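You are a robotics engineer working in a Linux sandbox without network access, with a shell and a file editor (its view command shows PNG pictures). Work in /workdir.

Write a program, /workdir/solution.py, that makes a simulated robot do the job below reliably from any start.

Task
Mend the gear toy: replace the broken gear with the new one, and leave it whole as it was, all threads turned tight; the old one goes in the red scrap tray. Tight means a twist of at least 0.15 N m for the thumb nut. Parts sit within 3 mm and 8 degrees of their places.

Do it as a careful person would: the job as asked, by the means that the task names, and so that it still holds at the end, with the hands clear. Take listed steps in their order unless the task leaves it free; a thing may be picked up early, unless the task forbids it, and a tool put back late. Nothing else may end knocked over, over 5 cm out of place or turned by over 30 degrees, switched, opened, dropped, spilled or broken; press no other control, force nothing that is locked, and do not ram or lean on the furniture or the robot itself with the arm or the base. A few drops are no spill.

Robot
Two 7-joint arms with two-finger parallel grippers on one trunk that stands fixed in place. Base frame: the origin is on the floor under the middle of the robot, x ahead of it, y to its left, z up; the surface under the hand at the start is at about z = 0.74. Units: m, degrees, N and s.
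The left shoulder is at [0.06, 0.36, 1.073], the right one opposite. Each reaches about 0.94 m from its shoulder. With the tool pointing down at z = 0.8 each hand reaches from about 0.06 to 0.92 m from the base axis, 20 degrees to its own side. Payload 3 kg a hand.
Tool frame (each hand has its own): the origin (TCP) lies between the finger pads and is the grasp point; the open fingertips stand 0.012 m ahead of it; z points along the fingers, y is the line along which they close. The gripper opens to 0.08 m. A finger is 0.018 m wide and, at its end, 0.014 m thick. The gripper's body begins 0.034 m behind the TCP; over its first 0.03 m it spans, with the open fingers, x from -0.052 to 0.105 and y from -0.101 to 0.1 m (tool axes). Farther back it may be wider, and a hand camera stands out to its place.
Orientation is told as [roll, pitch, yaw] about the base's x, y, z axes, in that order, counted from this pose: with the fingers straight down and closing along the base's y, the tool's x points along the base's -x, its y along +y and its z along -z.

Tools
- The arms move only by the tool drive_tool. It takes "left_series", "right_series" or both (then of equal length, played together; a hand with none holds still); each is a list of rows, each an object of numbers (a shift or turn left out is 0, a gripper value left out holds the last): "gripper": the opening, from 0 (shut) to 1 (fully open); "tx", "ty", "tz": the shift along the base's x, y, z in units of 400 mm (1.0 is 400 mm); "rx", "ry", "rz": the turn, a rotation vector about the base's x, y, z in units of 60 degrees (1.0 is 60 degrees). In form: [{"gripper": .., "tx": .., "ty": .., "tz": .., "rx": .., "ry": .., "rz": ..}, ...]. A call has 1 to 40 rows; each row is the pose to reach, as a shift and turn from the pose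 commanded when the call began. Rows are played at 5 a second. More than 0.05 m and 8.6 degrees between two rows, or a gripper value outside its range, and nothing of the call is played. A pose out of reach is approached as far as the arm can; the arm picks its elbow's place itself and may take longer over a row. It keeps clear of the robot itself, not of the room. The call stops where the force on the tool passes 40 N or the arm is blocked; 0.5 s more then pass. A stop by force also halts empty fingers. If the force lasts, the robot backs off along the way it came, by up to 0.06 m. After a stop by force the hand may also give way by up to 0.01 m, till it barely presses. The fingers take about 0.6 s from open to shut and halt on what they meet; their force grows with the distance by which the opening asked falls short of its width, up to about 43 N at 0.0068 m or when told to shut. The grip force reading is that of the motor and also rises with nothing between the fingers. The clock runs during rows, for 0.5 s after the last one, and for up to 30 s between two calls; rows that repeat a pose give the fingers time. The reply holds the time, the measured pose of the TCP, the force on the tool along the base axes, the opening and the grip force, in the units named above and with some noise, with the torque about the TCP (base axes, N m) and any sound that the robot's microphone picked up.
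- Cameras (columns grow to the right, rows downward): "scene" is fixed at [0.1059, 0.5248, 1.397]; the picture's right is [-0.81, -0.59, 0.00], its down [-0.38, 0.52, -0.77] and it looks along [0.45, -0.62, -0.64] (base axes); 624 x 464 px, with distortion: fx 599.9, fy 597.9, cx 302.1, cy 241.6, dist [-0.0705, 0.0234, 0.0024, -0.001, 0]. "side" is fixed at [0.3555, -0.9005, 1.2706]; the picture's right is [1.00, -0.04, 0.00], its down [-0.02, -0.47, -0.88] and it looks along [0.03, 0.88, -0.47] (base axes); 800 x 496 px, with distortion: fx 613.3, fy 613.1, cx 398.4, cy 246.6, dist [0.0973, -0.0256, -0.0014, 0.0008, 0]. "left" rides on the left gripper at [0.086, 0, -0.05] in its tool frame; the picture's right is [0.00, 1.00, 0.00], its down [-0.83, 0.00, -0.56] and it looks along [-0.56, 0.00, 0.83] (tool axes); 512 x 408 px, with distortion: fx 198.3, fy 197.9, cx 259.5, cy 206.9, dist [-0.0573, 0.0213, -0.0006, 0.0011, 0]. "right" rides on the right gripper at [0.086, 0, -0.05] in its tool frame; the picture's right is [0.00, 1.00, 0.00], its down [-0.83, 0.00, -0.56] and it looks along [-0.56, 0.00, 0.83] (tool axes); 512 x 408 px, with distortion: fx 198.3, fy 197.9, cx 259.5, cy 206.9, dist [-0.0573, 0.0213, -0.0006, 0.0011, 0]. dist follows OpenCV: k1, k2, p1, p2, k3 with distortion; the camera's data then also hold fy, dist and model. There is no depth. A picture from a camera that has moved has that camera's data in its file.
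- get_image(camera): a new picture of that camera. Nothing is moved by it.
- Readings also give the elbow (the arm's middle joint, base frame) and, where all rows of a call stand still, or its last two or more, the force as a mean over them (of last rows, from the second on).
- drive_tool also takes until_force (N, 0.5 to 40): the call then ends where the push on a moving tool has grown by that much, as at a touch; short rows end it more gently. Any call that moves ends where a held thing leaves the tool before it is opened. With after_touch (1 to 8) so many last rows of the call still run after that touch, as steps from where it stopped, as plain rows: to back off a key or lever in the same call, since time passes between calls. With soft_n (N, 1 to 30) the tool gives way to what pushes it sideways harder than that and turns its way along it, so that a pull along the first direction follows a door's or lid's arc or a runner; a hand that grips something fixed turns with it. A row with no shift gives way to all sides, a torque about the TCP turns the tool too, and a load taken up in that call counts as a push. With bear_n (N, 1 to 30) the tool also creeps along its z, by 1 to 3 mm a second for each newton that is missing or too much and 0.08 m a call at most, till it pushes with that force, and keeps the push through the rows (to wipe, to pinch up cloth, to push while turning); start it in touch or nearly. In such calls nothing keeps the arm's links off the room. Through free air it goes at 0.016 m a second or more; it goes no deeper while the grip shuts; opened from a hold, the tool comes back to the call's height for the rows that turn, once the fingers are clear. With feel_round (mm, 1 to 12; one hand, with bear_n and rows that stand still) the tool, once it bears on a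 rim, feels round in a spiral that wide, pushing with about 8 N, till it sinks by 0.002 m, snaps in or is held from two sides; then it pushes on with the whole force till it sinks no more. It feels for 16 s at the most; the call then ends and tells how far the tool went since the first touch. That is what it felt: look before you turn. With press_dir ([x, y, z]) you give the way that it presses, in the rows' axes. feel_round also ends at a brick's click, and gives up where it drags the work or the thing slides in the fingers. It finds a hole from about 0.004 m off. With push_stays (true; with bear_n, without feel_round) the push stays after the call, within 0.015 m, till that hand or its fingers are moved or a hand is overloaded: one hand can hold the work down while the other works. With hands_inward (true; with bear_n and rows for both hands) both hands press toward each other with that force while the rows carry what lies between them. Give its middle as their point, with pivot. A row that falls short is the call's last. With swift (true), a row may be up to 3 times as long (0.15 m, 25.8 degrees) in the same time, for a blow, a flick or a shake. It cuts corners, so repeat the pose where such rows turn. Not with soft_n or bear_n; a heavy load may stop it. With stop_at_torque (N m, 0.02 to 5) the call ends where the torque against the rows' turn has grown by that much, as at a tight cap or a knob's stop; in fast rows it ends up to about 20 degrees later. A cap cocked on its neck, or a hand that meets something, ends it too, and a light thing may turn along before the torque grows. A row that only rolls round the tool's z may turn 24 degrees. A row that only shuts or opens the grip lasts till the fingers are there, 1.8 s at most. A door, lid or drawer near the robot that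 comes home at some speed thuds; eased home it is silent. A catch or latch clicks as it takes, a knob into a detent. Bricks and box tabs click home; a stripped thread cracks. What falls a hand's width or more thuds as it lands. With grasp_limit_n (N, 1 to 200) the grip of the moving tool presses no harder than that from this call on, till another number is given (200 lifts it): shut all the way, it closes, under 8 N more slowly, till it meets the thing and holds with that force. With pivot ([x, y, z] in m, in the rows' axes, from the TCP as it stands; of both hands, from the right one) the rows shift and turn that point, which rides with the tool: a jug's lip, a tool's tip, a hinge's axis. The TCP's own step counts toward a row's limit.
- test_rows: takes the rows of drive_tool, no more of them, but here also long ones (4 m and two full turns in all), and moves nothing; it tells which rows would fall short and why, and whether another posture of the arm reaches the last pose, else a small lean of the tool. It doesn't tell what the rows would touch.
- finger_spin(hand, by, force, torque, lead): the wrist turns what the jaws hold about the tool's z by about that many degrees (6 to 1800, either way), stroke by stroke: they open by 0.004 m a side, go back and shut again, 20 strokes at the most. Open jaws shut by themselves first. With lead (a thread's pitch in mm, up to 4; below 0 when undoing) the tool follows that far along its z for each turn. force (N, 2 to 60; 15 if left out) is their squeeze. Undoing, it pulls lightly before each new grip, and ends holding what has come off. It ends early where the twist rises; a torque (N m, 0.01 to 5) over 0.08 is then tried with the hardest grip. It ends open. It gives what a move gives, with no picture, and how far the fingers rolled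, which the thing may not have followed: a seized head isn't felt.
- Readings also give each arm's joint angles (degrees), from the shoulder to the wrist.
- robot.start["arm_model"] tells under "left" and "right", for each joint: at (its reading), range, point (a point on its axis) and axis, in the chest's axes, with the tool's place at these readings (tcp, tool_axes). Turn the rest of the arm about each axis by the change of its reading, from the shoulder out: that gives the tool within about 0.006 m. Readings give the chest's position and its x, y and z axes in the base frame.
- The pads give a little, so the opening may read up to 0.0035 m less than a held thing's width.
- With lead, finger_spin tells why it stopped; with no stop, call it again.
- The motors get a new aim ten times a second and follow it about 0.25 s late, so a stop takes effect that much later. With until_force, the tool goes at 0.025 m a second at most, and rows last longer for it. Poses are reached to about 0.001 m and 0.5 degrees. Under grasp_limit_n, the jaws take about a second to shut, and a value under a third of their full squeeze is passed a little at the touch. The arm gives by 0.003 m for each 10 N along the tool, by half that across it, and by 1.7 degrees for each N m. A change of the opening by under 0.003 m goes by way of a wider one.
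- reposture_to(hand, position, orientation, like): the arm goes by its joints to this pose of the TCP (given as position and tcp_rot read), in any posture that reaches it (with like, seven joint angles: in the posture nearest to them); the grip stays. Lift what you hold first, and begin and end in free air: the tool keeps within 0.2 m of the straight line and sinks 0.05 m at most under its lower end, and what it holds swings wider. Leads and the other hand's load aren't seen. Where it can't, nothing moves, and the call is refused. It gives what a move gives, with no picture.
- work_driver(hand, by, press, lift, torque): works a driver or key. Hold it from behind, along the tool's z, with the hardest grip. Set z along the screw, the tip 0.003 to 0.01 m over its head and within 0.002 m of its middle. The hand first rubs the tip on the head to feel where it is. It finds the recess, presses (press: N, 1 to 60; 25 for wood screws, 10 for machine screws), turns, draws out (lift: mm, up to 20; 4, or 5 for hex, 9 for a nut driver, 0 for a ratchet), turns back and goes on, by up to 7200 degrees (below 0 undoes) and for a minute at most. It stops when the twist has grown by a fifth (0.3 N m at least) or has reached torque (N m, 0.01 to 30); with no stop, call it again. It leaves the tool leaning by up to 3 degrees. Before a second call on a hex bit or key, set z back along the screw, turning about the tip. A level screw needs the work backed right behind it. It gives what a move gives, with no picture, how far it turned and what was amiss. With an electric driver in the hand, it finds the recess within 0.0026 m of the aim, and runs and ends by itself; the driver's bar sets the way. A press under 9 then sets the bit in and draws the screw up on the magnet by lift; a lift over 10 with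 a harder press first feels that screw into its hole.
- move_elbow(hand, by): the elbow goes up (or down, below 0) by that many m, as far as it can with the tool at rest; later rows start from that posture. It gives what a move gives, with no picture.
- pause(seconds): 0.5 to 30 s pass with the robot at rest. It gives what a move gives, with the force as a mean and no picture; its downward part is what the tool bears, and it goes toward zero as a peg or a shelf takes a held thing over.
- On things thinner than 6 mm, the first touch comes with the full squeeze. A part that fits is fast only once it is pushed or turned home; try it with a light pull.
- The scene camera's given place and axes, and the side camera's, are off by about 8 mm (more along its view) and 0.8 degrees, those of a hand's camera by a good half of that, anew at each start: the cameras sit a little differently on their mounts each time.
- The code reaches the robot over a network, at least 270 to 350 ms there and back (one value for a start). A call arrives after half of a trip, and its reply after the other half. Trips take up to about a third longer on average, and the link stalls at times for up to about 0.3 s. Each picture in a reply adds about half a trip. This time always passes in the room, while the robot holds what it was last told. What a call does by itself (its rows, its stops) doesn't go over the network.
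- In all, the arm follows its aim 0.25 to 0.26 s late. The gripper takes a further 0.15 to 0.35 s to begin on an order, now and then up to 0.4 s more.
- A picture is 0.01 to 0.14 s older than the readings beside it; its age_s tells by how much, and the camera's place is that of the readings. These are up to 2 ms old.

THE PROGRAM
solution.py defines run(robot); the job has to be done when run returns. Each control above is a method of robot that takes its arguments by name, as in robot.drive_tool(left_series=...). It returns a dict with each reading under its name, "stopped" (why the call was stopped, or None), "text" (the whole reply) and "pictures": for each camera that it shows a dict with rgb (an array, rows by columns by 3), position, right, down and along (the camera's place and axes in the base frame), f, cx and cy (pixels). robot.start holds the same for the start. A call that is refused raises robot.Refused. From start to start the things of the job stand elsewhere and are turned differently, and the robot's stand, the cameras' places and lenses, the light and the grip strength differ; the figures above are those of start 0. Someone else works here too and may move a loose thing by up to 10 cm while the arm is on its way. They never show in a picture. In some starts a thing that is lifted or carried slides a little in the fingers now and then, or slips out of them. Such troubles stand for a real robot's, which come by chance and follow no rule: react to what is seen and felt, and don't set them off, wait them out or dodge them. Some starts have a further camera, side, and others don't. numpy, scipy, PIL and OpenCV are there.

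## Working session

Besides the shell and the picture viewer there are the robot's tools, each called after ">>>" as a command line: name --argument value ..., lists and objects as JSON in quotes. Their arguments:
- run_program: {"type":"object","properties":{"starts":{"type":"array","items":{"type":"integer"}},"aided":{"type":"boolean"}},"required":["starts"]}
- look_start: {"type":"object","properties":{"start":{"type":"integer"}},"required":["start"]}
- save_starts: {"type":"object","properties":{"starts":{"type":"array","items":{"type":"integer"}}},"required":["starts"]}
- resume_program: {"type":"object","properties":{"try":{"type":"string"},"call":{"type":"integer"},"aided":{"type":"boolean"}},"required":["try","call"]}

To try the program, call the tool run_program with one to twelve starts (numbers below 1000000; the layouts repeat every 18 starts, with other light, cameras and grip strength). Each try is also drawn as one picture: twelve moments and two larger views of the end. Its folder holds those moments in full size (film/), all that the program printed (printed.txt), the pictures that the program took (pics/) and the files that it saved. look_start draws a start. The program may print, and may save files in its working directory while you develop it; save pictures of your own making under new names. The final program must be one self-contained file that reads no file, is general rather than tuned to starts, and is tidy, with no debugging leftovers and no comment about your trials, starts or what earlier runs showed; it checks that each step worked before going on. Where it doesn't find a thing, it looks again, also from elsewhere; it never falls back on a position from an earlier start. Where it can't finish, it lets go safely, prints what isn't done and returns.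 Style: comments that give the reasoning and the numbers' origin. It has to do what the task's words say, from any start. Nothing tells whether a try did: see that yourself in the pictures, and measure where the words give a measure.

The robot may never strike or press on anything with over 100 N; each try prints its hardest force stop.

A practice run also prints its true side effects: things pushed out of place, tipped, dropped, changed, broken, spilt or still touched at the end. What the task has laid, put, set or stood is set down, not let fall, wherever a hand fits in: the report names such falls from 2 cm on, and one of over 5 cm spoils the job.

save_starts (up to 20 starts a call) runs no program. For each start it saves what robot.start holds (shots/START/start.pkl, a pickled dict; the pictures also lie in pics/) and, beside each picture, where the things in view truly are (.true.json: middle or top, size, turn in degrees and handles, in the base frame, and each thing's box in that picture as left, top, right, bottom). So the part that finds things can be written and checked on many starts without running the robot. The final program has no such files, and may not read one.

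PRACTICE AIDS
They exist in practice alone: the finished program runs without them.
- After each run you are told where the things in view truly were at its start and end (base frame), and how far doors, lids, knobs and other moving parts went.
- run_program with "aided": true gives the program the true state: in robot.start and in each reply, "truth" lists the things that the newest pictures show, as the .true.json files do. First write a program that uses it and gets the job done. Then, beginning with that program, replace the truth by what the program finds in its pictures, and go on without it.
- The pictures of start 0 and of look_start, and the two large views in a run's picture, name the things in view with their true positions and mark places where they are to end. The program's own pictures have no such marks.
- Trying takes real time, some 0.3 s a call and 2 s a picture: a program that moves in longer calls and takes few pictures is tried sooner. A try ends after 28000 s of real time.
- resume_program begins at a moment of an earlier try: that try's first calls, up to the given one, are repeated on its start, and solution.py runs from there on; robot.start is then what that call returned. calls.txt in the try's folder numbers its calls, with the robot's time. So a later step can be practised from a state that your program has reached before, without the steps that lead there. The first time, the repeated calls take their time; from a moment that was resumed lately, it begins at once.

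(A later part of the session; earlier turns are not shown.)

```bash
cd /workdir; cat dev/src/p1_geometry.py dev/src/p2_shapes.py dev/src/p3_vision.py
```

```text
import functools
import itertools

import cv2
import numpy as np
from scipy.spatial import ConvexHull, cKDTree
from scipy.spatial.transform import Rotation

# ---------------------------------------------------------------------------
# Poses. A pose is a 4 x 4 matrix; lengths are in m and angles in degrees.
# ---------------------------------------------------------------------------

MM = 0.001
FINGERS_DOWN = np.diag([-1.0, 1.0, -1.0, 1.0])  # the tool at roll, pitch and yaw 0


def shift(x=0.0, y=0.0, z=0.0):
    pose = np.eye(4)
    pose[:3, 3] = x, y, z
    return pose


def turn(x=0.0, y=0.0, z=0.0):
    """The pose turned by this rotation vector."""
    pose = np.eye(4)
    pose[:3, :3] = Rotation.from_rotvec([x, y, z], degrees=True).as_matrix()
    return pose


def inverse(pose):
    return np.linalg.inv(pose)


def carried(pose, points):
    return np.asarray(points) @ pose[:3, :3].T + pose[:3, 3]


def place(pose):
    return pose[:3, 3].copy()


def heading(pose):
    """The direction of the pose's x axis, seen from above."""
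    return float(np.degrees(np.arctan2(pose[1, 0], pose[0, 0])))


def tilt(pose):
    return float(np.degrees(np.arccos(np.clip(pose[2, 2], -1, 1))))


def turn_between(start, end):
    """The rotation vector, in base axes, that takes one pose to the other."""
    return Rotation.from_matrix(end[:3, :3] @ start[:3, :3].T).as_rotvec(degrees=True)


def wrap(angle, period=360.0):
    return (angle + period / 2) % period - period / 2


def level(point, yaw):
    return shift(*point) @ turn(z=yaw)


def raised(pose, height):
    return shift(z=height) @ pose


def spun(pose, angle):
    """The pose turned about the vertical through its own origin."""
    return level(place(pose), angle) @ shift(*-place(pose)) @ pose


def apart(first, second):
    """The distance of two poses, seen from above."""
    return float(np.linalg.norm(first[:2, 3] - second[:2, 3]))


def tool_pose(point, yaw, lean=0.0):
    """Fingers down at a point; with lean > 0 the hand's back leans to its camera's side."""
    return level(point, yaw) @ turn(y=-lean) @ FINGERS_DOWN


def tool_yaw(pose):
    """Taken from the closing line, which a lean leaves alone."""
    return float(np.degrees(np.arctan2(-pose[0, 1], pose[1, 1])))


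# ---------------------------------------------------------------------------
# The things, as unions of convex solids. Sizes are in mm, measured in pictures
# and between the fingers. Each thing's origin is the middle of its underside.
# The toy's x runs from the crank's end to the flower's end.
# ---------------------------------------------------------------------------

def ring(radius, z, x=0.0, y=0.0, corners=24):
    angle = np.arange(corners) * 2 * np.pi / corners
    return np.c_[x + radius * np.cos(angle), y + radius * np.sin(angle), np.full(corners, z)]


def lathe(profile, x=0.0, y=0.0):
    """A round solid from pairs of radius and height."""
    return np.vstack([ring(radius, z, x, y) for radius, z in profile]) * MM


def rod(radius, bottom, top, x=0.0, y=0.0):
    return lathe([(radius, bottom), (radius, top)], x, y)


def block(xs, ys, zs):
    return np.array(list(itertools.product(xs, ys, zs))) * MM


def slab(length, width, corner, profile):
    """A plate with round corners; the profile gives pairs of inset and height."""
    return np.vstack([lathe([(corner - inset, z) for inset, z in profile],
                            i * (length / 2 - corner), j * (width / 2 - corner))
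                      for i in (-1, 1) for j in (-1, 1)])


def ellipsoid(radii, centre):
    steps = np.radians(np.arange(-90, 91, 22.5))
    ball = np.vstack([ring(np.cos(a), np.sin(a), corners=16) for a in steps])
    return (ball * radii + centre) * MM


def around(solid, count):
    return [carried(turn(z=360 * k / count), solid) for k in range(count)]


def toothed(count, root, tip, half_widths):
    """A gear's disc with one tooth along x; the widths are at its root, middle and tip."""
    radii = (root - 1, (root + tip) / 2, tip)
    tooth = np.vstack([block([r], [-half, half], [0, 5.6]) for r, half in zip(radii, half_widths)])
    return [rod(root, 0, 5.6)] + around(tooth, count)


def moved(shape, pose, colour=True):
    """The shape at another pose; without colour it only hides what is behind it."""
    return [(name if colour else None, [carried(pose, solid) for solid in solids])
            for name, solids in shape]


def small_gear(colour):
    return [(colour, toothed(12, 14.6, 20.2, (2.27, 2.12, 1.05))
             + [rod(6.3, 0, 21), rod(5.1, 0, 29), lathe([(3.5, 0), (3.5, 38.4), (2.5, 39.4)])])]


def big_gear(colour):
    return [(colour, toothed(16, 20.1, 26.3, (2.24, 1.61, 0.72)) + [rod(8.6, 0, 20)])]


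# A shape lists (colour, solids) from the bottom up, so that later ones hide earlier ones.
BASE = [("green", [slab(209.5, 99.4, 3.8, [(3.8, -0.4), (1.1, 0.7), (0, 3.4),
                                           (0, 13.1), (1.1, 15.8), (3.8, 16.9)])]),
        (None, [solid for x in (-84, 84) for solid in (rod(9, 17, 41, x), rod(3, 41, 56, x))])]
COVER = [("clear", [block([-100, 100], [-27, 27], [0, 4])]
          + [block([-55, 55], [side * 24.5, side * 27], [0, 11]) for side in (-1, 1)])]
NUT = [("black", [lathe([(10, 0), (12.5, 2.5), (12.5, 13.8)])])]
CRANK = [("red", [rod(10.7, 0, 26), block([0, 31], [-6.6, 6.6], [20, 25.3])]),
         ("yellow", [lathe([(5.5, 25), (7.6, 37), (7.3, 41.5), (5.1, 44)], 25)])]
FLOWER = [("pink", [rod(7, 0, 21)] + around(ellipsoid([12.9, 13.7, 4.1], [21.9, 0, 20.9]), 5)),
          ("yellow", [lathe([(10.3, 22.6), (10.5, 31.6), (10.2, 35.4), (8.3, 37.6)])])]
TRAY = [("red", [block([-58, 58], [-48, 48], [0, 4])]
         + [block([-58, 58], [side * 46, side * 49], [0, 24]) for side in (-1, 1)]
         + [block([side * 56, side * 59], [-48, 48], [0, 24]) for side in (-1, 1)])]


def finger_solids(opening):
    """Pads and links in the tool frame, a little larger than they are."""
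    half = opening / MM / 2
    solids = []
    for side in (-1, 1):
        pad = block([-10, 10], [side * (half - 0.5), side * (half + 16)], [-12, 13.5])
        link = np.vstack([block([-11, 11], [side * (half + 4), side * (half + 17)], [-4]),
                          block([-20, 20], [side * (half + 10), side * (half + 50)], [-34])])
        solids += [pad, link]
    return solids


# ---------------------------------------------------------------------------
# Seeing: a thing is found by its colour, and its outline is then fitted to
# the edges in the picture.
# ---------------------------------------------------------------------------

# The hand camera in the tool frame, as the task gives it; its columns are right, down, along.
NOMINAL_MOUNT = shift(0.086, 0, -0.05) @ np.array(
    [[0, -0.8268, -0.5625, 0], [1, 0, 0, 0], [0, -0.5625, 0.8268, 0], [0, 0, 0, 1]])

# Hues as (log red/green, log blue/green), which shadows hardly change, and their spread.
# Each picture's colour cast is first taken out by giving the mat its usual hue.
MAT_HUE = np.array([-0.19, 0.01])
HUES = {"green": (-0.70, -0.55, 0.28), "red": (1.05, -0.05, 0.40), "orange": (0.65, -1.15, 0.36),
        "pink": (0.45, 0.27, 0.24), "yellow": (0.25, -1.25, 0.30), "blue": (-0.70, 0.80, 0.45),
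        "cream": (0.0, -0.13, 0.12), "wood": (0.17, -0.50, 0.17), "mat": (*MAT_HUE, 0.075),
        "clear": (-0.17, 0.11, 0.065), "black": (-0.10, 0.12, 0.095)}

# Maps of the table from above cover all that the hands can reach on it.
CELL = 2.5 * MM
CELLS = np.dstack(np.meshgrid(np.arange(0.15, 0.95, CELL), np.arange(-0.8, 0.65, CELL),
                              indexing="ij"))


def hues(rgb, blur):
    logs = np.log(cv2.GaussianBlur(rgb, (0, 0), blur) + 4)
    return logs[..., ::2] - logs[..., 1:2]


def balanced(rgb):
    """The picture with the commonest hue near the mat's made equal to it."""
    near = hues(rgb, 1.5)[:View.HAND_ROW:3, ::3].reshape(-1, 2) - MAT_HUE
    counts, reds, blues = np.histogram2d(*near.T, bins=40, range=[[-0.13, 0.13], [-0.13, 0.13]])
    red, blue = np.unravel_index(cv2.GaussianBlur(counts, (0, 0), 2).argmax(), counts.shape)
    return rgb * np.exp(-np.float32([reds[red:red + 2].mean(), 0, blues[blue:blue + 2].mean()]))


class View:
    """One picture of a hand camera, with the tool's pose when it was taken."""

    HAND_ROW = 352  # the gripper's body fills the rows from here on

    def __init__(self, picture, offset, mount, opening):
        camera = np.eye(4)
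        camera[:3, :3] = np.transpose([picture["right"], picture["down"], picture["along"]])
        camera[:3, :3] = Rotation.from_matrix(camera[:3, :3]).as_matrix()
        camera[:3, 3] = np.asarray(picture["position"]) - offset
        self.tool = camera @ inverse(NOMINAL_MOUNT)
        self.mount = mount
        self.opening = opening
        self.focal = np.array([picture["f"], picture.get("fy", picture["f"])])
        self.centre = np.array([picture["cx"], picture["cy"]])
        self.dist = np.array(picture.get("dist", np.zeros(5)), float)
        self.rgb = balanced(np.asarray(picture["rgb"], np.float32))
        self.maps = {}

    @property
    def camera(self):
        return self.tool @ self.mount

    def pixels(self, points):
        """Where points that are given in the camera's frame show."""
        x, y = (points[:, :2] / np.maximum(points[:, 2:], 0.005)).T
        k1, k2, p1, p2, k3 = self.dist
        r2 = np.minimum(x * x + y * y, 4)  # the lens formula only holds within the picture
        radial = 1 + r2 * (k1 + r2 * (k2 + r2 * k3))
        bent = np.c_[x * radial + 2 * p1 * x * y + p2 * (r2 + 2 * x * x),
                     y * radial + 2 * p2 * x * y + p1 * (r2 + 2 * y * y)]
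        return bent * self.focal + self.centre

    def project(self, points):
        return self.pixels(carried(inverse(self.camera), np.atleast_2d(points)))

    def inside(self, pixels, margin=4):
        return ((pixels >= margin).all(1) & (pixels[:, 0] < self.rgb.shape[1] - margin)
                & (pixels[:, 1] < self.HAND_ROW - margin))

    def likeness(self, colour):
        """For each pixel, from 0 to 1, how much it looks like this colour."""
        if colour not in self.maps:
            red, blue, spread = HUES[colour]
            # A hue that differs only faintly from its neighbours needs more smoothing.
            away = ((hues(self.rgb, 0.6 if spread > 0.1 else 1.2) - [red, blue]) ** 2).sum(2)
            self.maps[colour] = np.float32(1 / (1 + (away / spread ** 2) ** 2))
        return self.maps[colour]

    def covered(self, solids):
        """The pixels that these solids, given in the base frame, and the hand itself cover."""
        mask = np.zeros(self.rgb.shape[:2], np.uint8)
        mask[self.HAND_ROW:] = 1
        fingers = [carried(self.tool, solid) for solid in finger_solids(self.opening)]
        for solid in list(solids) + fingers:
            points = carried(inverse(self.camera), solid)
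            if points[:, 2].max() > 0.02:
                corners = np.clip(self.pixels(self.rim(points, 4)), -2000, 2000)
                cv2.fillPoly(mask, [np.round(corners).astype(np.int32)], 1)
        return cv2.dilate(mask, np.ones((5, 5), np.uint8)) > 0

    def from_above(self, colour, height, hidden=()):
        """The likeness to a colour for each cell at this height; nan where it isn't seen."""
        points = np.dstack([CELLS, np.full(CELLS.shape[:2], height)]).reshape(-1, 3)
        pixels = np.float32(self.project(points).reshape(CELLS.shape))
        like = np.where(self.covered(hidden), np.float32("nan"), self.likeness(colour))
        return cv2.remap(like, np.clip(pixels, -9, 999), None, cv2.INTER_LINEAR,
                         borderValue=float("nan"))

    def rim(self, points, spacing):
        """Points along the outline of one convex solid; all in the camera's frame."""
        if points[:, 2].min() < 0.005:
            points = np.c_[points[:, :2], np.maximum(points[:, 2], 0.005)]
        flat = (points[:, :2] / points[:, 2:] * self.focal).astype(np.float32)
        order = cv2.convexHull(flat, returnPoints=False)[:, 0]
        order = np.append(order, order[0])
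        way = np.r_[0, np.cumsum(np.linalg.norm(np.diff(flat[order], axis=0), axis=1))]
        at = np.linspace(0, way[-1], int(np.clip(way[-1] / spacing, 8, 1500)), endpoint=False)
        # Equal steps in the picture are equal steps of point / depth and of 1 / depth.
        ends = np.c_[points[order, :2], np.ones(len(order))] / points[order, 2:]
        steps = np.transpose([np.interp(at, way, column) for column in ends.T])
        return np.c_[steps[:, :2], np.ones(len(at))] / steps[:, 2:]

    def outline(self, shape, pose, spacing=2.0):
        """Per colour, the shape's visible edge: points in its frame, pixels, outward normals."""
        to_camera = inverse(self.camera) @ pose
        layers = [(colour, [carried(to_camera, solid) for solid in solids])
                  for colour, solids in shape]
        layers.append((None, [carried(inverse(self.mount), solid)
                              for solid in finger_solids(self.opening)]))
        height, width = self.rgb.shape[:2]
        ranks = np.zeros((2 * height, 2 * width), np.uint8)
        rims = []
        for rank, (colour, solids) in enumerate(layers, 1):
            for solid in solids:
                if solid[:, 2].max() < 0.02:
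                    continue
                points = self.rim(solid, spacing)
                pixels = self.pixels(points)
                corners = np.round(np.clip(pixels, -2000, 2000) * 32).astype(np.int32)
                cv2.fillPoly(ranks, [corners], rank, shift=4)
                if colour:
                    along = np.roll(pixels, -1, 0) - np.roll(pixels, 1, 0)
                    normals = along[:, ::-1] * [1, -1]
                    normals /= np.linalg.norm(normals, axis=1, keepdims=True) + 1e-9
                    rims.append((rank, np.c_[points, pixels, normals][self.inside(pixels)]))
        edges = []
        for rank, (colour, _) in enumerate(layers, 1):
            rows = [part for owner, part in rims if owner == rank and len(part)]
            if not rows:
                continue
            rows = np.vstack(rows)
            at = [ranks[tuple(np.round(2 * (rows[:, 3:5] + step * rows[:, 5:])).astype(int).T[::-1])]
                  for step in (-1.0, 1.0, 2.5)]
            rows = rows[(at[0] == rank) & (at[1] < rank) & (at[2] < rank)]
            if len(rows):
                edges.append((colour, carried(inverse(to_camera), rows[:, :3]),
                              rows[:, 3:5], rows[:, 5:]))
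        return edges

    def edge_offsets(self, colour, pixels, normals, reach):
        """How far along each normal the colour really ends, and how clearly (0 to 1)."""
        steps = np.arange(-reach - 4, reach + 4.1, 0.5)
        grid = (pixels[:, None] + steps[:, None] * normals[:, None]).astype(np.float32)
        like, rgb = (cv2.remap(image, grid[..., 0], grid[..., 1], cv2.INTER_LINEAR,
                               borderMode=cv2.BORDER_REPLICATE)
                     for image in (self.likeness(colour), self.rgb))
        if colour == "black":
            # Its unlit sides have no hue to speak of, so each halving of the light counts too.
            like = 0.4 * like - 0.7 * np.log2(rgb.mean(2) + 4)
        middle = np.arange(8, len(steps) - 8)
        drop = sum(like[:, middle - k] - like[:, middle + k] for k in (2, 3, 4)) / 3
        best = np.argmax(drop * (1 - 0.3 * (steps[middle] / reach) ** 2), axis=1)
        each = np.arange(len(pixels))
        near = rgb[each[:, None], middle[best][:, None] + np.arange(-8, 9)]
        if colour == "black":
            amount = -near.sum(2)
        else:
            # Blur mixes colours linearly. The part of the inner colour that the outer one
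            # lacks therefore falls fastest at the true edge, whatever the shadows there.
            inner, outer = near[:, 3:6].mean(1), near[:, 12:15].mean(1) + 1
            outer /= np.linalg.norm(outer, axis=1, keepdims=True)
            own = inner - outer * (inner * outer).sum(1, keepdims=True)
            amount = np.einsum("ijk,ik->ij", near, own)
        slope = amount[:, :-2] - amount[:, 2:]
        slope = slope[:, :-2] + 2 * slope[:, 1:-1] + slope[:, 2:]
        peak = 3 + np.argmax(slope[:, 3:10], axis=1)
        before, top, after = (slope[each, peak + k] for k in (-1, 0, 1))
        fine = np.clip((after - before) / np.maximum(4 * top - 2 * before - 2 * after, 1e-6), -1, 1)
        return steps[middle[best]] + 0.5 * (peak - 6 + fine), np.clip(drop[each, best], 0, 1)


def nudged(pose, change):
    """The pose moved in its own frame by a shift in mm and a turn in degrees."""
    return pose @ shift(*change[:3] * MM) @ turn(*change[3:6])


ON_SURFACE = (30, 30, 0, 0, 0, 30)  # spread in mm and degrees of a thing that can only slide
MOUNT_SPREAD = (4, 4, 4, 0.5, 0.5, 0.5)  # the task's figures for a hand camera


def fit(views, shape, pose, spread=ON_SURFACE, reaches=(8, 5, 3, 2), calibrate=False):
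    """Fit a shape's pose to the edges in the views; with calibrate, the camera's mount too.

    Gives the pose and the share of the outline that lies on a clear edge.
    """
    spread = np.array(tuple(spread) + (MOUNT_SPREAD if calibrate else (0,) * 6), float)
    free = np.flatnonzero(spread)
    first_mount = NOMINAL_MOUNT if calibrate else views[0].mount
    change = np.zeros(12)
    if calibrate:
        known = inverse(NOMINAL_MOUNT) @ views[0].mount
        change[6:] = np.r_[place(known) / MM, turn_between(np.eye(4), known)]
    share = 0.0
    for reach in reaches:
        found = []
        for view in views:
            for colour, points, pixels, normals in view.outline(shape, nudged(pose, change)):
                offsets, clearness = view.edge_offsets(colour, pixels, normals, reach)
                found.append((view, points, pixels + offsets[:, None] * normals, normals, clearness))
        if sum(len(edge[1]) for edge in found) < 12:
            return pose, 0.0
        clear = np.clip((np.concatenate([edge[4] for edge in found]) - 0.1) / 0.25, 0, 1)

        def misses(trial):
            thing, mount = nudged(pose, trial), nudged(first_mount, trial[6:])
            return np.concatenate([
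                ((view.pixels(carried(inverse(view.tool @ mount) @ thing, points)) - seen)
                 * normals).sum(1) for view, points, seen, normals, _ in found])

        miss = misses(change)
        slopes = np.transpose([(misses(change + 0.01 * np.eye(12)[k]) - miss) / 0.01 for k in free])
        step = np.zeros(len(free))
        for width in (0.6, 0.4, 0.3, 0.25, 0.25):
            left = miss + slopes @ step
            weights = clear / (1 + (left / (width * reach)) ** 2) ** 2
            weighted = slopes.T * weights
            step = -np.linalg.solve(weighted @ slopes + np.diag(spread[free] ** -2.0),
                                    weighted @ miss + change[free] / spread[free] ** 2)
        change[free] += step
        # Each of the first two freedoms is judged by the edges that face its way: the long
        # sides of a thing still fit when it has been pushed along them.
        facing = slopes[:, :2] ** 2 / (np.sum(slopes[:, :2] ** 2, axis=1, keepdims=True) + 1e-9)
        good = clear * (np.abs(miss + slopes @ step) < 1.0)
        share = float(np.min(good @ facing / (facing.sum(0) + 2)))
        if calibrate:
            for view in views:
                view.mount = nudged(first_mount, change[6:])
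    return nudged(pose, change), share


def from_above(views, colour, height, hidden=()):
    """The mean likeness over the views that see each cell; nan where none does."""
    maps = np.array([view.from_above(colour, height, hidden) for view in views])
    count = np.isfinite(maps).sum(0)
    return np.where(count > 0, np.nansum(maps, 0) / np.maximum(count, 1), np.nan)


def footprint(solids, size):
    """The cells that the solids cover from above, in a square round the origin."""
    mask = np.zeros((size, size), np.uint8)
    for solid in solids:
        corners = np.round((solid[:, 1::-1] / CELL + size // 2) * 16).astype(np.int32)
        cv2.fillConvexPoly(mask, cv2.convexHull(corners), 1, shift=4)
    return mask


def likely_poses(views, shape, rest, period, area, hidden=(), count=3):
    """Where within an area a shape's colours match best, as (score, pose), the best first.

    rest is the shape's pose but for a shift along the table and a turn about the vertical.
    """
    posed = moved(shape, rest)
    size = 2 * int(max(np.hypot(*solid[:, :2].T).max()
                       for _, solids in posed for solid in solids) / CELL) + 11
    maps = [colour and np.float32(np.nan_to_num(
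        from_above(views, colour, np.vstack(solids)[:, 2].mean(), hidden) - 0.5))
        for colour, solids in posed]
    yaws = np.linspace(0, period, int(np.ceil(period / 10)), endpoint=False)
    scores = np.zeros((len(yaws),) + CELLS.shape[:2], np.float32)
    for score, yaw in zip(scores, yaws):
        masks = [footprint(solids, size) for _, solids in moved(posed, turn(z=yaw))]
        total = 0
        for k, like in enumerate(maps):
            inner = masks[k] > sum(masks[k + 1:])
            if like is None or not inner.any():
                continue
            # A colour has to be there within its outline and missing in a band round it.
            band = cv2.dilate(masks[k], np.ones((9, 9), np.uint8)) > masks[k]
            weight = np.sqrt(inner.sum())
            score += weight * cv2.filter2D(like, -1, inner / inner.sum() - band / band.sum())
            total += weight
        score *= area / total
    found = []
    for _ in range(count):
        k, i, j = np.unravel_index(scores.argmax(), scores.shape)
        found.append((float(scores[k, i, j]), level((*CELLS[i, j], 0), yaws[k]) @ rest))
        similar = np.abs(wrap(yaws - yaws[k], period)) < 25
        scores[similar, max(i - 8, 0):i + 9, max(j - 8, 0):j + 9] = 0
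    return found
```

```bash
cd /workdir; cat dev/src/p4_hand.py dev/src/p5_room.py
```

```text
# ---------------------------------------------------------------------------
# Moving one hand.
# ---------------------------------------------------------------------------

class Trouble(Exception):
    """A step didn't work; the message says why."""


class Missing(Trouble):
    """A thing isn't where it was thought to be."""

    def __init__(self, thing):
        super().__init__(f"the {thing.name} isn't where it was")
        self.thing = thing


def row(step=(0, 0, 0), swing=(0, 0, 0), opening=None):
    """One row of drive_tool, in its units of 0.4 m, 60 degrees and the full 0.08 m opening."""
    values = dict(zip(("tx", "ty", "tz", "rx", "ry", "rz"),
                      np.r_[np.divide(step, 0.4), np.divide(swing, 60)].tolist()))
    return values if opening is None else dict(values, gripper=min(opening / 0.08, 1.0))


class Hand:
    STEP, SWING, ROLL = 0.042, 8.0, 23.5  # a little under what a row may shift, turn and roll
    WRIST_MIDDLE, WRIST_ROOM = -45, 141  # the last joint, kept 23 degrees off both its ends

    def __init__(self, robot, side, readings):
        self.robot, self.side, self.readings = robot, side, readings
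        self.sign = 1 if side == "left" else -1
        self.shoulder = np.array([0.06, 0.36 * self.sign])
        self.mount = NOMINAL_MOUNT
        # The place that a picture states is off the readings by a small, steady shift.
        self.offset = (np.asarray(robot.start["pictures"][side]["position"])
                       - place(self.pose @ NOMINAL_MOUNT))

    def read(self, name):
        return self.readings[f"{self.side}_{name}"]

    @property
    def pose(self):
        pose = shift(*self.read("position"))
        pose[:3, :3] = Rotation.from_euler("xyz", self.read("tcp_rot"), degrees=True).as_matrix()
        return pose @ FINGERS_DOWN

    @property
    def width(self):
        return self.read("grip_width")

    def look(self):
        picture = self.robot.get_image(camera=self.side)["pictures"][self.side]
        return View(picture, self.offset, self.mount, self.width)

    def polar(self, point):
        """A point's distance and direction from the shoulder, seen from above."""
        x, y = np.asarray(point)[:2] - self.shoulder
        return float(np.hypot(x, y)), float(np.degrees(np.arctan2(y, x)))

    def point_at(self, radius, direction, height):
        angle = np.radians(direction)
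        return np.r_[self.shoulder + radius * np.array([np.cos(angle), np.sin(angle)]), height]

    def within_reach(self, point):
        radius, direction = self.polar(point)
        return self.point_at(np.clip(radius, 0.35, 0.72), direction, point[2])

    def wrist(self, pose):
        """The last joint's angle off its middle, with the elbow above the line to the hand."""
        return wrap(self.sign * (tool_yaw(pose) - self.polar(place(pose))[1]) - self.WRIST_MIDDLE)

    def yaw_at(self, point, wrist):
        return self.polar(point)[1] + self.sign * (wrist + self.WRIST_MIDDLE)

    def strain(self, pose):
        """From 0 for an easy pose to infinity for one beyond the folded or the stretched arm."""
        radius = self.polar(carried(pose, [0, 0, -0.2]))[0]
        if not 0.31 < radius < 0.785 or abs(self.wrist(pose)) > self.WRIST_ROOM + 1:
            return np.inf
        return (max(0.38 - radius, 0) / 0.05) ** 2 + (max(radius - 0.62, 0) / 0.12) ** 2

    def drive(self, rows, **options):
        """Play rows; gives why they were stopped, or None."""
        try:
            reply = self.robot.drive_tool(**{f"{self.side}_series": rows}, **options)
        except self.robot.Refused as refusal:
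            raise Trouble(f"the {self.side} arm refused a move: {refusal}") from refusal
        self.readings.update(reply)
        return reply["stopped"]

    def route(self, goal, height, turn_at, fineness=1):
        """Legs of poses: up to a height, round the shoulder to over the goal and down to it.

        The hand turns on the spot, at the share turn_at of the way, and never through the
        wrist's stop. It stands upright for a long turn, as a plain roll may be three times as fast.
        """
        def state(pose):
            lean = inverse(level(place(pose), tool_yaw(pose))) @ pose @ FINGERS_DOWN
            return np.r_[self.polar(place(pose)), pose[2, 3], self.wrist(pose),
                         turn_between(np.eye(4), lean)]

        def pose_of(values):
            point = self.point_at(*values[:3])
            return level(point, self.yaw_at(point, values[3])) @ turn(*values[4:]) @ FINGERS_DOWN

        first, last = state(self.pose), state(goal)
        spot = np.r_[first[:2] + turn_at * (last[:2] - first[:2]), height]
        lean = first[4:] * (np.linalg.norm(first[4:]) < 1 or abs(last[3] - first[3]) < 50)
        corners = [first, np.r_[first[:2], height, first[3:]], np.r_[spot, first[3:]],
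                   np.r_[spot, first[3], lean], np.r_[spot, last[3], lean], np.r_[spot, last[3:]],
                   np.r_[last[:2], height, last[3:]], last]
        legs = []
        for start, end in zip(corners, corners[1:]):
            change = np.abs(end - start)
            length = np.linalg.norm([change[0], np.radians(change[1]) * max(start[0], end[0]),
                                     change[2]])
            count = max(length / self.STEP, (change[1] + np.linalg.norm(change[4:])) / self.SWING,
                        change[3] / (self.ROLL if np.linalg.norm(start[4:]) < 1 else self.SWING))
            steps = int(np.ceil(count * fineness - 1e-6))
            legs.append([pose_of(start + (end - start) * (k + 1) / steps) for k in range(steps)])
        return legs

    def follow(self, legs, opening=None):
        """Go along a route, with a still row after each long leg, as the arm cuts corners."""
        poses = [pose for leg in legs for pose in leg + leg[1:][-1:]]
        start, rows = self.pose, []
        for pose, following in zip(poses, poses[1:] + [None]):
            rows.append(row(place(pose) - place(start), turn_between(start, pose), opening))
            # A rotation vector flips at half a turn, so a call ends before that.
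            if (following is None or len(rows) == 40
                    or np.linalg.norm(turn_between(start, following)) > 155):
                stopped = self.drive(rows)
                if stopped:
                    raise Trouble(f"the {self.side} hand was {stopped}")
                start, rows = pose, []
        if np.linalg.norm(place(self.pose) - place(start)) > 0.012:
            raise Trouble(f"the {self.side} hand didn't get where it was sent")

    def glide(self, goal, step=STEP, **options):
        """Go straight to a pose nearby; gives why it was stopped, or None."""
        way, swing = place(goal) - place(self.pose), turn_between(self.pose, goal)
        count = int(max(np.linalg.norm(way) / step, np.linalg.norm(swing) / self.SWING)) + 1
        shares = [(k + 1) / count for k in range(count)] + [1]
        return self.drive([row(way * share, swing * share) for share in shares], **options)

    def rise(self, height, step=0.02, **options):
        return self.glide(raised(self.pose, height), step, **options)

    def approach(self, goal):
        """Come down on a pose from above.

        Friction leaves each move up to 1 mm off, so the last stretch is taken in short moves
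        that each correct the one before.
        """
        for height in (0.008, 0.003, 0, 0):
            if height == 0 and np.linalg.norm(place(self.pose) - place(goal)) < 0.45 * MM:
                break
            if self.pose[2, 3] > goal[2, 3] + height - 2 * MM or height == 0:
                if self.glide(raised(goal, height), 0.005, until_force=6):
                    self.rise(0.03)
                    raise Trouble(f"the {self.side} hand met something on its way down")

    def push_down(self, depth, force):
        """Go down slowly by this much at the most; tells whether the force was met."""
        return bool(self.rise(-depth, 0.002, until_force=force))

    def open(self, opening):
        self.drive([row(opening=opening)])

    def shut(self, force):
        self.drive([row(opening=0), row()], grasp_limit_n=force)


# ---------------------------------------------------------------------------
# What stands where, and how much room a hand has among it.
# ---------------------------------------------------------------------------

TABLE = 0.74  # from the task
MAT = TABLE + 9 * MM  # the repair mat's top, found by touch


def solids_of(shape):
    return [solid for _, solids in shape for solid in solids]


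def skin(solids, spacing):
    """Points about this far apart all over the solids."""
    points = []
    for solid in solids:
        for a, b, c in solid[ConvexHull(solid).simplices]:
            count = int(max(np.linalg.norm([b - a, c - b, a - c], axis=1)) / spacing) + 1
            i, j = np.tril_indices(count + 1)
            points.append(a + np.outer(i / count, b - a) + np.outer(j / count, c - b))
    points = np.vstack(points)
    return points[np.unique(np.round(points / spacing), axis=0, return_index=True)[1]]


# The gripper's body as the task gives it, and the wrist above it.
BODY_SKIN = skin([block([-52, 105], [-101, 101], [-64, -34]), rod(55, -200, -64)], 9 * MM)


@functools.lru_cache(maxsize=None)
def hand_skin(opening_mm):
    return np.vstack([BODY_SKIN, skin(finger_solids(opening_mm * MM), 5 * MM)])


def clearance(obstacles, points, enough):
    """How near the points come to the obstacles, counted up to what is enough."""
    return float(min(obstacles.query(points, distance_upper_bound=enough)[0].min(), enough))


class Thing:
    """Something that lies by itself or rides on a carrier: the toy, the tray or a hand."""

    def __init__(self, name, shape, period):
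        self.name, self.shape = name, shape
        self.period = period  # it looks the same when turned by this much; 0 if it is round
        self.carrier, self.local = None, None
        self.skin = skin(solids_of(shape), 4 * MM)

    @property
    def pose(self):
        return self.carrier.pose @ self.local if self.carrier else self.local

    def put(self, pose, carrier=None):
        self.carrier, self.local = carrier, inverse(carrier.pose) @ pose if carrier else pose

    def solids(self):
        return solids_of(moved(self.shape, self.pose))


class Part(Thing):
    """A part of the toy.

    seat: its pose in the toy. entry: how far above that it first meets a shaft, stud or pin.
    grip: the TCP's height over its underside when it is held. width: what the fingers then read.
    """

    def __init__(self, name, shape, period, seat, entry=0, grip=0, width=0, round_grip=True):
        super().__init__(name, shape, period)
        self.seat, self.entry, self.grip, self.width = seat, entry * MM, grip * MM, width * MM
        self.opening = self.width + 16 * MM
        self.grip_turns = range(0, 360, 15 if round_grip else 180)

    def grip_pose(self, yaw, lean=0):
        """The tool's pose in the part's frame."""
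        return tool_pose((0, 0, self.grip), yaw, lean)


class Table:
    """The mat and the things round it that are no part of the job, as seen from above."""

    def __init__(self, views, hidden=()):
        mat = from_above(views, "mat", MAT, hidden)
        wood = from_above(views, "wood", TABLE, hidden)
        seen = np.isfinite(mat) & np.isfinite(wood)
        bare = cv2.morphologyEx(np.uint8(seen & (mat > 0.5)), cv2.MORPH_OPEN, np.ones((5, 5)))
        count, labels, stats, _ = cv2.connectedComponentsWithStats(bare, connectivity=4)
        if count < 2 or stats[1:, cv2.CC_STAT_AREA].max() * CELL ** 2 < 0.03:
            raise Trouble("the repair mat isn't in sight")
        bare = np.uint8(labels == 1 + stats[1:, cv2.CC_STAT_AREA].argmax())
        self.mat = cv2.fillConvexPoly(np.zeros_like(bare), cv2.convexHull(cv2.findNonZero(bare)), 1)
        # Loose things are looked for on the mat and as far off it as they may be moved.
        off_mat = cv2.distanceTransform(1 - self.mat, cv2.DIST_L2, 5) * CELL
        self.area = np.float32(off_mat < 0.1)
        self.free = cv2.morphologyEx(bare | (self.mat & ~seen), cv2.MORPH_CLOSE, np.ones((5, 5)))
        # What hides the table beyond the mat may be as tall as the leaflet, 0.27 m.
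        beyond = CELLS[..., 0] > CELLS[self.mat > 0, 0].mean()
        other = np.uint8(seen & beyond & (wood < 0.15) & (off_mat > 0.008))
        other = cv2.morphologyEx(other, cv2.MORPH_OPEN, np.ones((9, 9)))
        rim = (other > cv2.erode(other, np.ones((3, 3)))) & (off_mat < 0.2)
        self.others = np.array([(x, y, z) for x, y in CELLS[rim][::2]
                                for z in np.arange(TABLE, TABLE + 0.27, 0.008)]).reshape(-1, 3)

    def spots(self):
        """Places on the mat, 15 mm apart."""
        return CELLS[::6, ::6][self.free[::6, ::6] > 0]

    def is_free(self, points):
        """Whether all these points lie over the mat, 10 mm or more from its edge."""
        cells = np.round((points[:, :2] - CELLS[0, 0]) / CELL).astype(int)
        return bool(self.inner[tuple(np.clip(cells, 0, np.array(self.mat.shape) - 1).T)].all())

    def inner(self):
        return cv2.distanceTransform(self.free, cv2.DIST_L2, 5) * CELL > 0.01
```

```bash
cd /workdir; cat dev/src/p6_bench.py
```

```text
# ---------------------------------------------------------------------------
# The work bench: keeping track of the things, and handling any one of them.
# ---------------------------------------------------------------------------

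SEEN = 0.4  # a thing counts as seen when this share of its outline lies on clear edges
HOVER = 0.045  # from this far over its grip, a thing shows whole in front of the fingers
CARRY_FORCE = 25  # N; some fifty times the weight of any part


class Bench:
    def __init__(self, robot):
        readings = dict(robot.start)
        self.hands = [Hand(robot, side, readings) for side in ("left", "right")]
        self.table = None
        self.toy = Thing("toy", BASE, 360)
        self.tray = Thing("scrap tray", TRAY, 180)
        # Headings of the seats are first guesses from the leaflet; they are measured on the toy.
        self.flower = Part("flower wheel", FLOWER, 72, level((0.042, 0, 0.048), 15), 11, 42, 20)
        self.crank = Part("crank", CRANK, 360, level((-0.042, 0, 0.048), 15), 11, 19.5, 21.3,
                          round_grip=False)
        self.nuts = [Part("thumb nut", NUT, 0, shift(x, 0, 0.045), 11, 21.5, 25)
                     for x in (-0.084, 0.084)]
        self.cover = Part("cover", COVER, 180, shift(z=0.041), 18, 13.5, 54, round_grip=False)
        self.old_gear, self.new_gear = (
            Part(name, big_gear(colour), 22.5, shift(z=0.019), 14, 23, 17)
            for name, colour in (("broken gear", "cream"), ("new gear", "orange")))
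        self.small_gears = [Part(name, small_gear(colour), 30, level((x, 0, 0.019), 15))
                            for name, colour, x in (("crank gear", "red", -0.042),
                                                    ("flower gear", "blue", 0.042))]
        self.parts = [*self.small_gears, self.old_gear, self.cover, *self.nuts,
                      self.crank, self.flower]
        for part in self.parts:
            part.carrier, part.local = self.toy, part.seat
        self.parts.append(self.new_gear)

    def things(self, but=None):
        """All whose place is known, but for one thing and what rides on it."""
        return [thing for thing in [self.toy, self.tray, *self.parts]
                if thing.local is not None and but not in (thing, thing.carrier or thing)
                and (thing.carrier is not self.toy or self.toy.local is not None)]

    def held_by(self, hand):
        return next((part for part in self.parts if part.carrier is hand), None)

    def other(self, hand):
        return self.hands[hand is self.hands[0]]

    # Looking

    def looks(self, thing, marks=()):
        """A thing's shape with what hides parts of it; only the marks keep their colours."""
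        shape = list(thing.shape)
        for part in self.parts:
            if part.carrier is thing:
                shape += moved(part.shape, part.local, part in marks)
            elif isinstance(part.carrier, Hand) and part is not thing and thing.local is not None:
                shape += moved(part.shape, inverse(thing.pose) @ part.pose, False)
        return shape

    def measure(self, view, thing, spread=None):
        """Correct a thing's pose by a picture; tells whether it was seen about there."""
        spread = spread or (30, 30, 0, 0, 0, 30 if thing.period else 0)
        pose, share = fit([view], self.looks(thing), thing.pose, spread)
        if share >= SEEN:
            thing.put(pose, thing.carrier)
        return share >= SEEN

    def overview(self, hand, point):
        """A picture from high up, leaning so that the camera looks nearly straight down."""
        point = hand.within_reach((*point[:2], 1.02))
        self.travel(hand, tool_pose(point, 0, -15), None if self.held_by(hand) else 0.08)
        return hand.look()

    def overviews(self):
        """Pictures of all the table in reach; a picture spans 0.8 m across and 0.6 m ahead."""
        for x, left, right in ((0.42, 0.16, -0.32), (0.54, 0.05, -0.45), (0.4, 0.35, -0.15)):
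            yield [self.overview(hand, (x, y)) for hand, y in zip(self.hands, (left, right))]

    def recognise(self, views, thing):
        """Look for a thing all over the table; tells whether it was found."""
        hidden = [solid for other in self.things(but=thing) for solid in other.solids()]
        marked = self.looks(thing, marks=(self.crank, self.flower))
        guesses = likely_poses(views, marked, shift(z=MAT), thing.period or 10,
                               self.table.area, hidden)
        fits = [fit(views, self.looks(thing), guess, (30, 30, 0, 0, 0, 30 if thing.period else 0))
                + (score,) for score, guess in guesses if score > 0.15]
        fits = [(share + score, pose) for pose, share, score in fits if share >= 0.25]
        if not fits:
            return False
        pose = max(fits, key=lambda entry: entry[0])[1]
        if thing.local is not None:
            # Of the headings that look alike, the one nearest to the last is taken.
            alike = 180 if thing is self.toy else thing.period or 1
            change = heading(pose) - heading(thing.pose)
            pose = spun(pose, wrap(change, alike) - change)
        thing.put(pose)
        return True

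    def find(self, thing):
        """Look from above where a thing was last, and then everywhere."""
        last = place(thing.pose)
        hand = min(self.hands, key=lambda hand: hand.polar(last)[0] + bool(self.held_by(hand)))
        if not self.recognise([self.overview(hand, last)], thing):
            if not any(self.recognise(views, thing) for views in self.overviews()):
                raise Trouble(f"the {thing.name} is nowhere to be seen")

    def survey(self):
        """Find the mat and the things of the job."""
        wanted = [self.toy, self.tray, self.new_gear]
        for views in self.overviews():
            self.table = Table(views)
            wanted = [thing for thing in wanted if not self.recognise(views, thing)]
            if not wanted:
                self.table = Table(views, [solid for thing in self.things()
                                           for solid in thing.solids()])
                return
        raise Trouble(f"the {wanted[0].name} is nowhere to be seen")

    def calibrate(self, hand):
        """Find how the hand's camera sits, from pictures of the toy at three turns of the wrist.

        The places differ too, or a turn of the camera couldn't be told from one of the toy.
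        """
        views = []
        for wrist, along, height in ((0, 0, 0.19), (-115, -0.04, 0.15), (115, 0.04, 0.14)):
            point = hand.within_reach(carried(self.toy.pose, (along, 0, height)))
            self.travel(hand, tool_pose(point, hand.yaw_at(point, wrist)), 0.08)
            views.append(hand.look())
        shape = self.looks(self.toy)
        pose, _ = fit(views, shape, self.toy.pose, reaches=(14, 10, 6, 4, 3, 2, 2), calibrate=True)
        if min(fit([view], shape, pose, (0.1, 0.1, 0, 0, 0, 0), (2,))[1] for view in views) < SEEN:
            raise Missing(self.toy)
        hand.mount = views[0].mount
        self.toy.put(pose)

    def check_hold(self, hand, view):
        """Make sure that the hand still has its part, and see how it sits in the fingers."""
        part = self.held_by(hand)
        if hand.width < part.width / 2:
            part.put(part.pose)
            raise Missing(part)
        # Between flat pads a part can only slide along them and swing about the closing line.
        tool, share = fit([view], moved(part.shape, part.local), view.tool, (1, 0.3, 1, 0.3, 2, 2))
        if share >= SEEN:
            part.local = inverse(view.tool) @ tool @ part.local

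    # Getting about

    def obstacles(self, but=None, more=()):
        points = [carried(thing.pose, thing.skin) for thing in self.things(but)
                  if not isinstance(thing.carrier, Hand)]
        around_mat = self.table.others if self.table else np.zeros((0, 3))
        return cKDTree(np.vstack([around_mat, *points, *more]))

    def make_room(self, hand, goal):
        """Swing the other arm outwards if the way leads near its hand."""
        other = self.other(hand)
        way = np.linspace(place(hand.pose), place(goal), 8)[:, :2]
        if np.linalg.norm(way - place(other.pose)[:2], axis=1).min() > 0.36:
            return
        # Each hand sweeps 0.15 m round its TCP; the rest is for the forearms.
        for direction in other.sign * np.arange(-30, 56, 5):
            point = other.point_at(0.42, direction, max(other.pose[2, 3], 0.93))
            if np.linalg.norm(way - point[:2], axis=1).min() > 0.42 and (
                    other.sign * (point[1] - goal[1, 3]) > 0.25):
                break
        wrist = np.clip(other.wrist(other.pose), -Hand.WRIST_ROOM, Hand.WRIST_ROOM)
        other.follow(other.route(tool_pose(point, other.yaw_at(point, wrist)), point[2], 1))

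    def travel(self, hand, goal, opening=None, beside=False):
        """Take the lowest way to a pose that leaves 15 mm of room all round.

        With beside, the other hand stays, and this one turns before it sets out.
        """
        if not beside:
            self.make_room(hand, goal)
        points = hand_skin(round(max(hand.width, opening or 0) / MM))
        part = self.held_by(hand)
        if part:
            points = np.vstack([points, carried(part.local, part.skin)])
        obstacles = self.obstacles()
        lowest = max(hand.pose[2, 3], goal[2, 3])
        ways = []
        for height, turn_at in itertools.product(np.arange(lowest, max(lowest, 0.93) + MM, 0.012),
                                                 (0,) if beside else (0.5, 0, 1)):
            legs = hand.route(goal, height, turn_at, fineness=3)[1:-1]
            swept = np.vstack([carried(pose, points) for leg in legs for pose in leg] or [points])
            ways.append((clearance(obstacles, swept, 0.015), height, turn_at))
            if ways[-1][0] == 0.015:
                break
        _, height, turn_at = max(ways, key=lambda way: way[0])
        hand.follow(hand.route(goal, height, turn_at), opening)

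    def come_to(self, hand, thing, pose, opening=None):
        """Bring a hand to a pose in a thing's frame, and see from there that the thing has stayed."""
        for _ in range(3):
            goal = thing.pose @ pose
            if np.isinf(hand.strain(goal)):
                raise Trouble(f"the {thing.name} is out of the {hand.side} hand's reach")
            self.travel(hand, goal, opening)
            view = hand.look()
            if self.held_by(hand):
                self.check_hold(hand, view)
            if not self.measure(view, thing):
                break
            if apart(goal, thing.pose @ pose) < 0.012:
                return view
        raise Missing(thing)

    # Choosing grips and places

    def awkwardness(self, hand, pose, opening, obstacles):
        """How hard a pose is to reach and how tight; infinite if it can't be taken."""
        strain = hand.strain(pose)
        if np.isinf(strain):
            return strain
        room = clearance(obstacles, carried(pose, hand_skin(round(opening / MM))), 0.02)
        return strain + ((0.02 - room) / 0.006) ** 2

    def effort(self, hand, start, goal):
        """A small cost for the way between two poses, to choose among equals."""
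        return apart(start, goal) + abs(hand.wrist(start) - hand.wrist(goal)) / 600

    def best_grip(self, part, targets=()):
        """The hand, and its pose in the part's frame, that best suit the part and a target."""
        obstacles = self.obstacles(but=part)
        choices = []
        for hand, yaw in itertools.product(self.hands, part.grip_turns):
            grip = part.grip_pose(yaw)
            start = part.pose @ grip
            cost = (self.awkwardness(hand, start, part.opening, obstacles)
                    + self.effort(hand, hand.pose, start))
            if targets and np.isfinite(cost):
                cost += self.best_target(hand, part, grip, targets, obstacles)[0]
            choices.append((cost, hand, grip))
        cost, hand, grip = min(choices, key=lambda choice: choice[0])
        if np.isinf(cost):
            raise Trouble(f"no hand can take the {part.name} where it has to go")
        return hand, grip

    def best_target(self, hand, part, grip, targets, obstacles):
        """Of poses that are all right for a part, the easiest with this grip, with its cost."""
        return min(((self.awkwardness(hand, target @ grip, part.opening, obstacles)
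                     + self.effort(hand, part.pose @ grip, target @ grip), target)
                    for target in targets), key=lambda choice: choice[0])

    def parking(self, hand, part, grip, keep_clear=()):
        """The nearest pose on the mat with room to set a part down and take it up again."""
        obstacles = self.obstacles(but=part, more=keep_clear)
        start = part.pose @ grip
        upright = part.grip_pose(tool_yaw(grip))
        options = sorted((10 * np.linalg.norm(spot - place(part.pose)[:2]) + abs(angle) / 200,
                          angle, *spot)
                         for spot in self.table.spots() for angle in range(-90, 91, 30))
        best = np.inf, None
        for cost, angle, x, y in options:
            if cost > best[0]:
                break
            pose = level((x, y, MAT), heading(part.pose) + angle)
            points = carried(pose, part.skin)
            if np.isinf(hand.strain(pose @ grip)) or not self.table.is_free(points):
                continue
            cost += ((0.035 - clearance(obstacles, points, 0.035)) / 0.008) ** 2
            for tool in (grip, upright):
                if cost < best[0]:
                    cost += self.awkwardness(hand, pose @ tool, part.opening, obstacles)
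            best = min(best, (cost + self.effort(hand, start, pose @ grip), pose),
                       key=lambda choice: choice[0])
        return best

    # Handling

    def take(self, hand, part, force=CARRY_FORCE):
        """Shut the fingers on a part, which they centre between them."""
        hand.shut(force)
        if abs(hand.width - part.width) > 0.004:
            hand.open(part.opening)
            hand.rise(HOVER)
            raise Missing(part)
        local = inverse(hand.pose) @ part.pose
        return shift(y=-local[1, 3]) @ local

    def lift(self, hand, part, local, height):
        """Lift a gripped part; if it drags the toy along, put it back."""
        start = hand.pose
        if hand.rise(height, 0.005, until_force=3):
            hand.glide(start, 0.005, until_force=5)
            raise Trouble(f"the {part.name} doesn't come free")
        part.carrier, part.local = hand, local

    def pick_up(self, part, targets=()):
        """Get a loose part into a hand that can take it to one of the targets."""
        if isinstance(part.carrier, Hand):
            return part.carrier
        hand, grip = self.best_grip(part, targets)
        self.come_to(hand, part, raised(grip, HOVER), part.opening)
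        hand.approach(part.pose @ grip)
        self.lift(hand, part, self.take(hand, part), 0.015)
        return hand

    def set_down(self, hand, part, pose, carrier=None):
        """Lower a part from over a pose until it stands, and let go."""
        goal = pose @ inverse(part.local)
        hand.glide(raised(goal, 0.005), 0.005, until_force=3)
        if not hand.push_down(0.02, 2) or hand.pose[2, 3] > goal[2, 3] + 0.004:
            hand.rise(0.03)
            raise Trouble(f"the {part.name} found no footing")
        standing = part.pose
        part.put(level((*place(standing)[:2], pose[2, 3]), heading(standing)), carrier)
        hand.open(part.opening)
        hand.rise(HOVER)
        if not self.measure(hand.look(), part):
            raise Missing(part)

    def park(self, part, keep_clear=()):
        """Set a held part aside on the mat."""
        hand = part.carrier
        cost, pose = self.parking(hand, part, inverse(part.local), keep_clear)
        if np.isinf(cost):
            raise Trouble(f"there is no room for the {part.name}")
        self.travel(hand, raised(pose @ inverse(part.local), 0.02))
        self.check_hold(hand, hand.look())
        self.set_down(hand, part, pose)

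    def clear_hands(self):
        """Let go of whatever is still fixed to the toy, and lift both hands off."""
        for hand in self.hands:
            if hand.pose[2, 3] < MAT + 0.12:
                if not self.held_by(hand):
                    hand.open(min(hand.width + 0.008, 0.08))
                hand.rise(MAT + 0.13 - hand.pose[2, 3])
```

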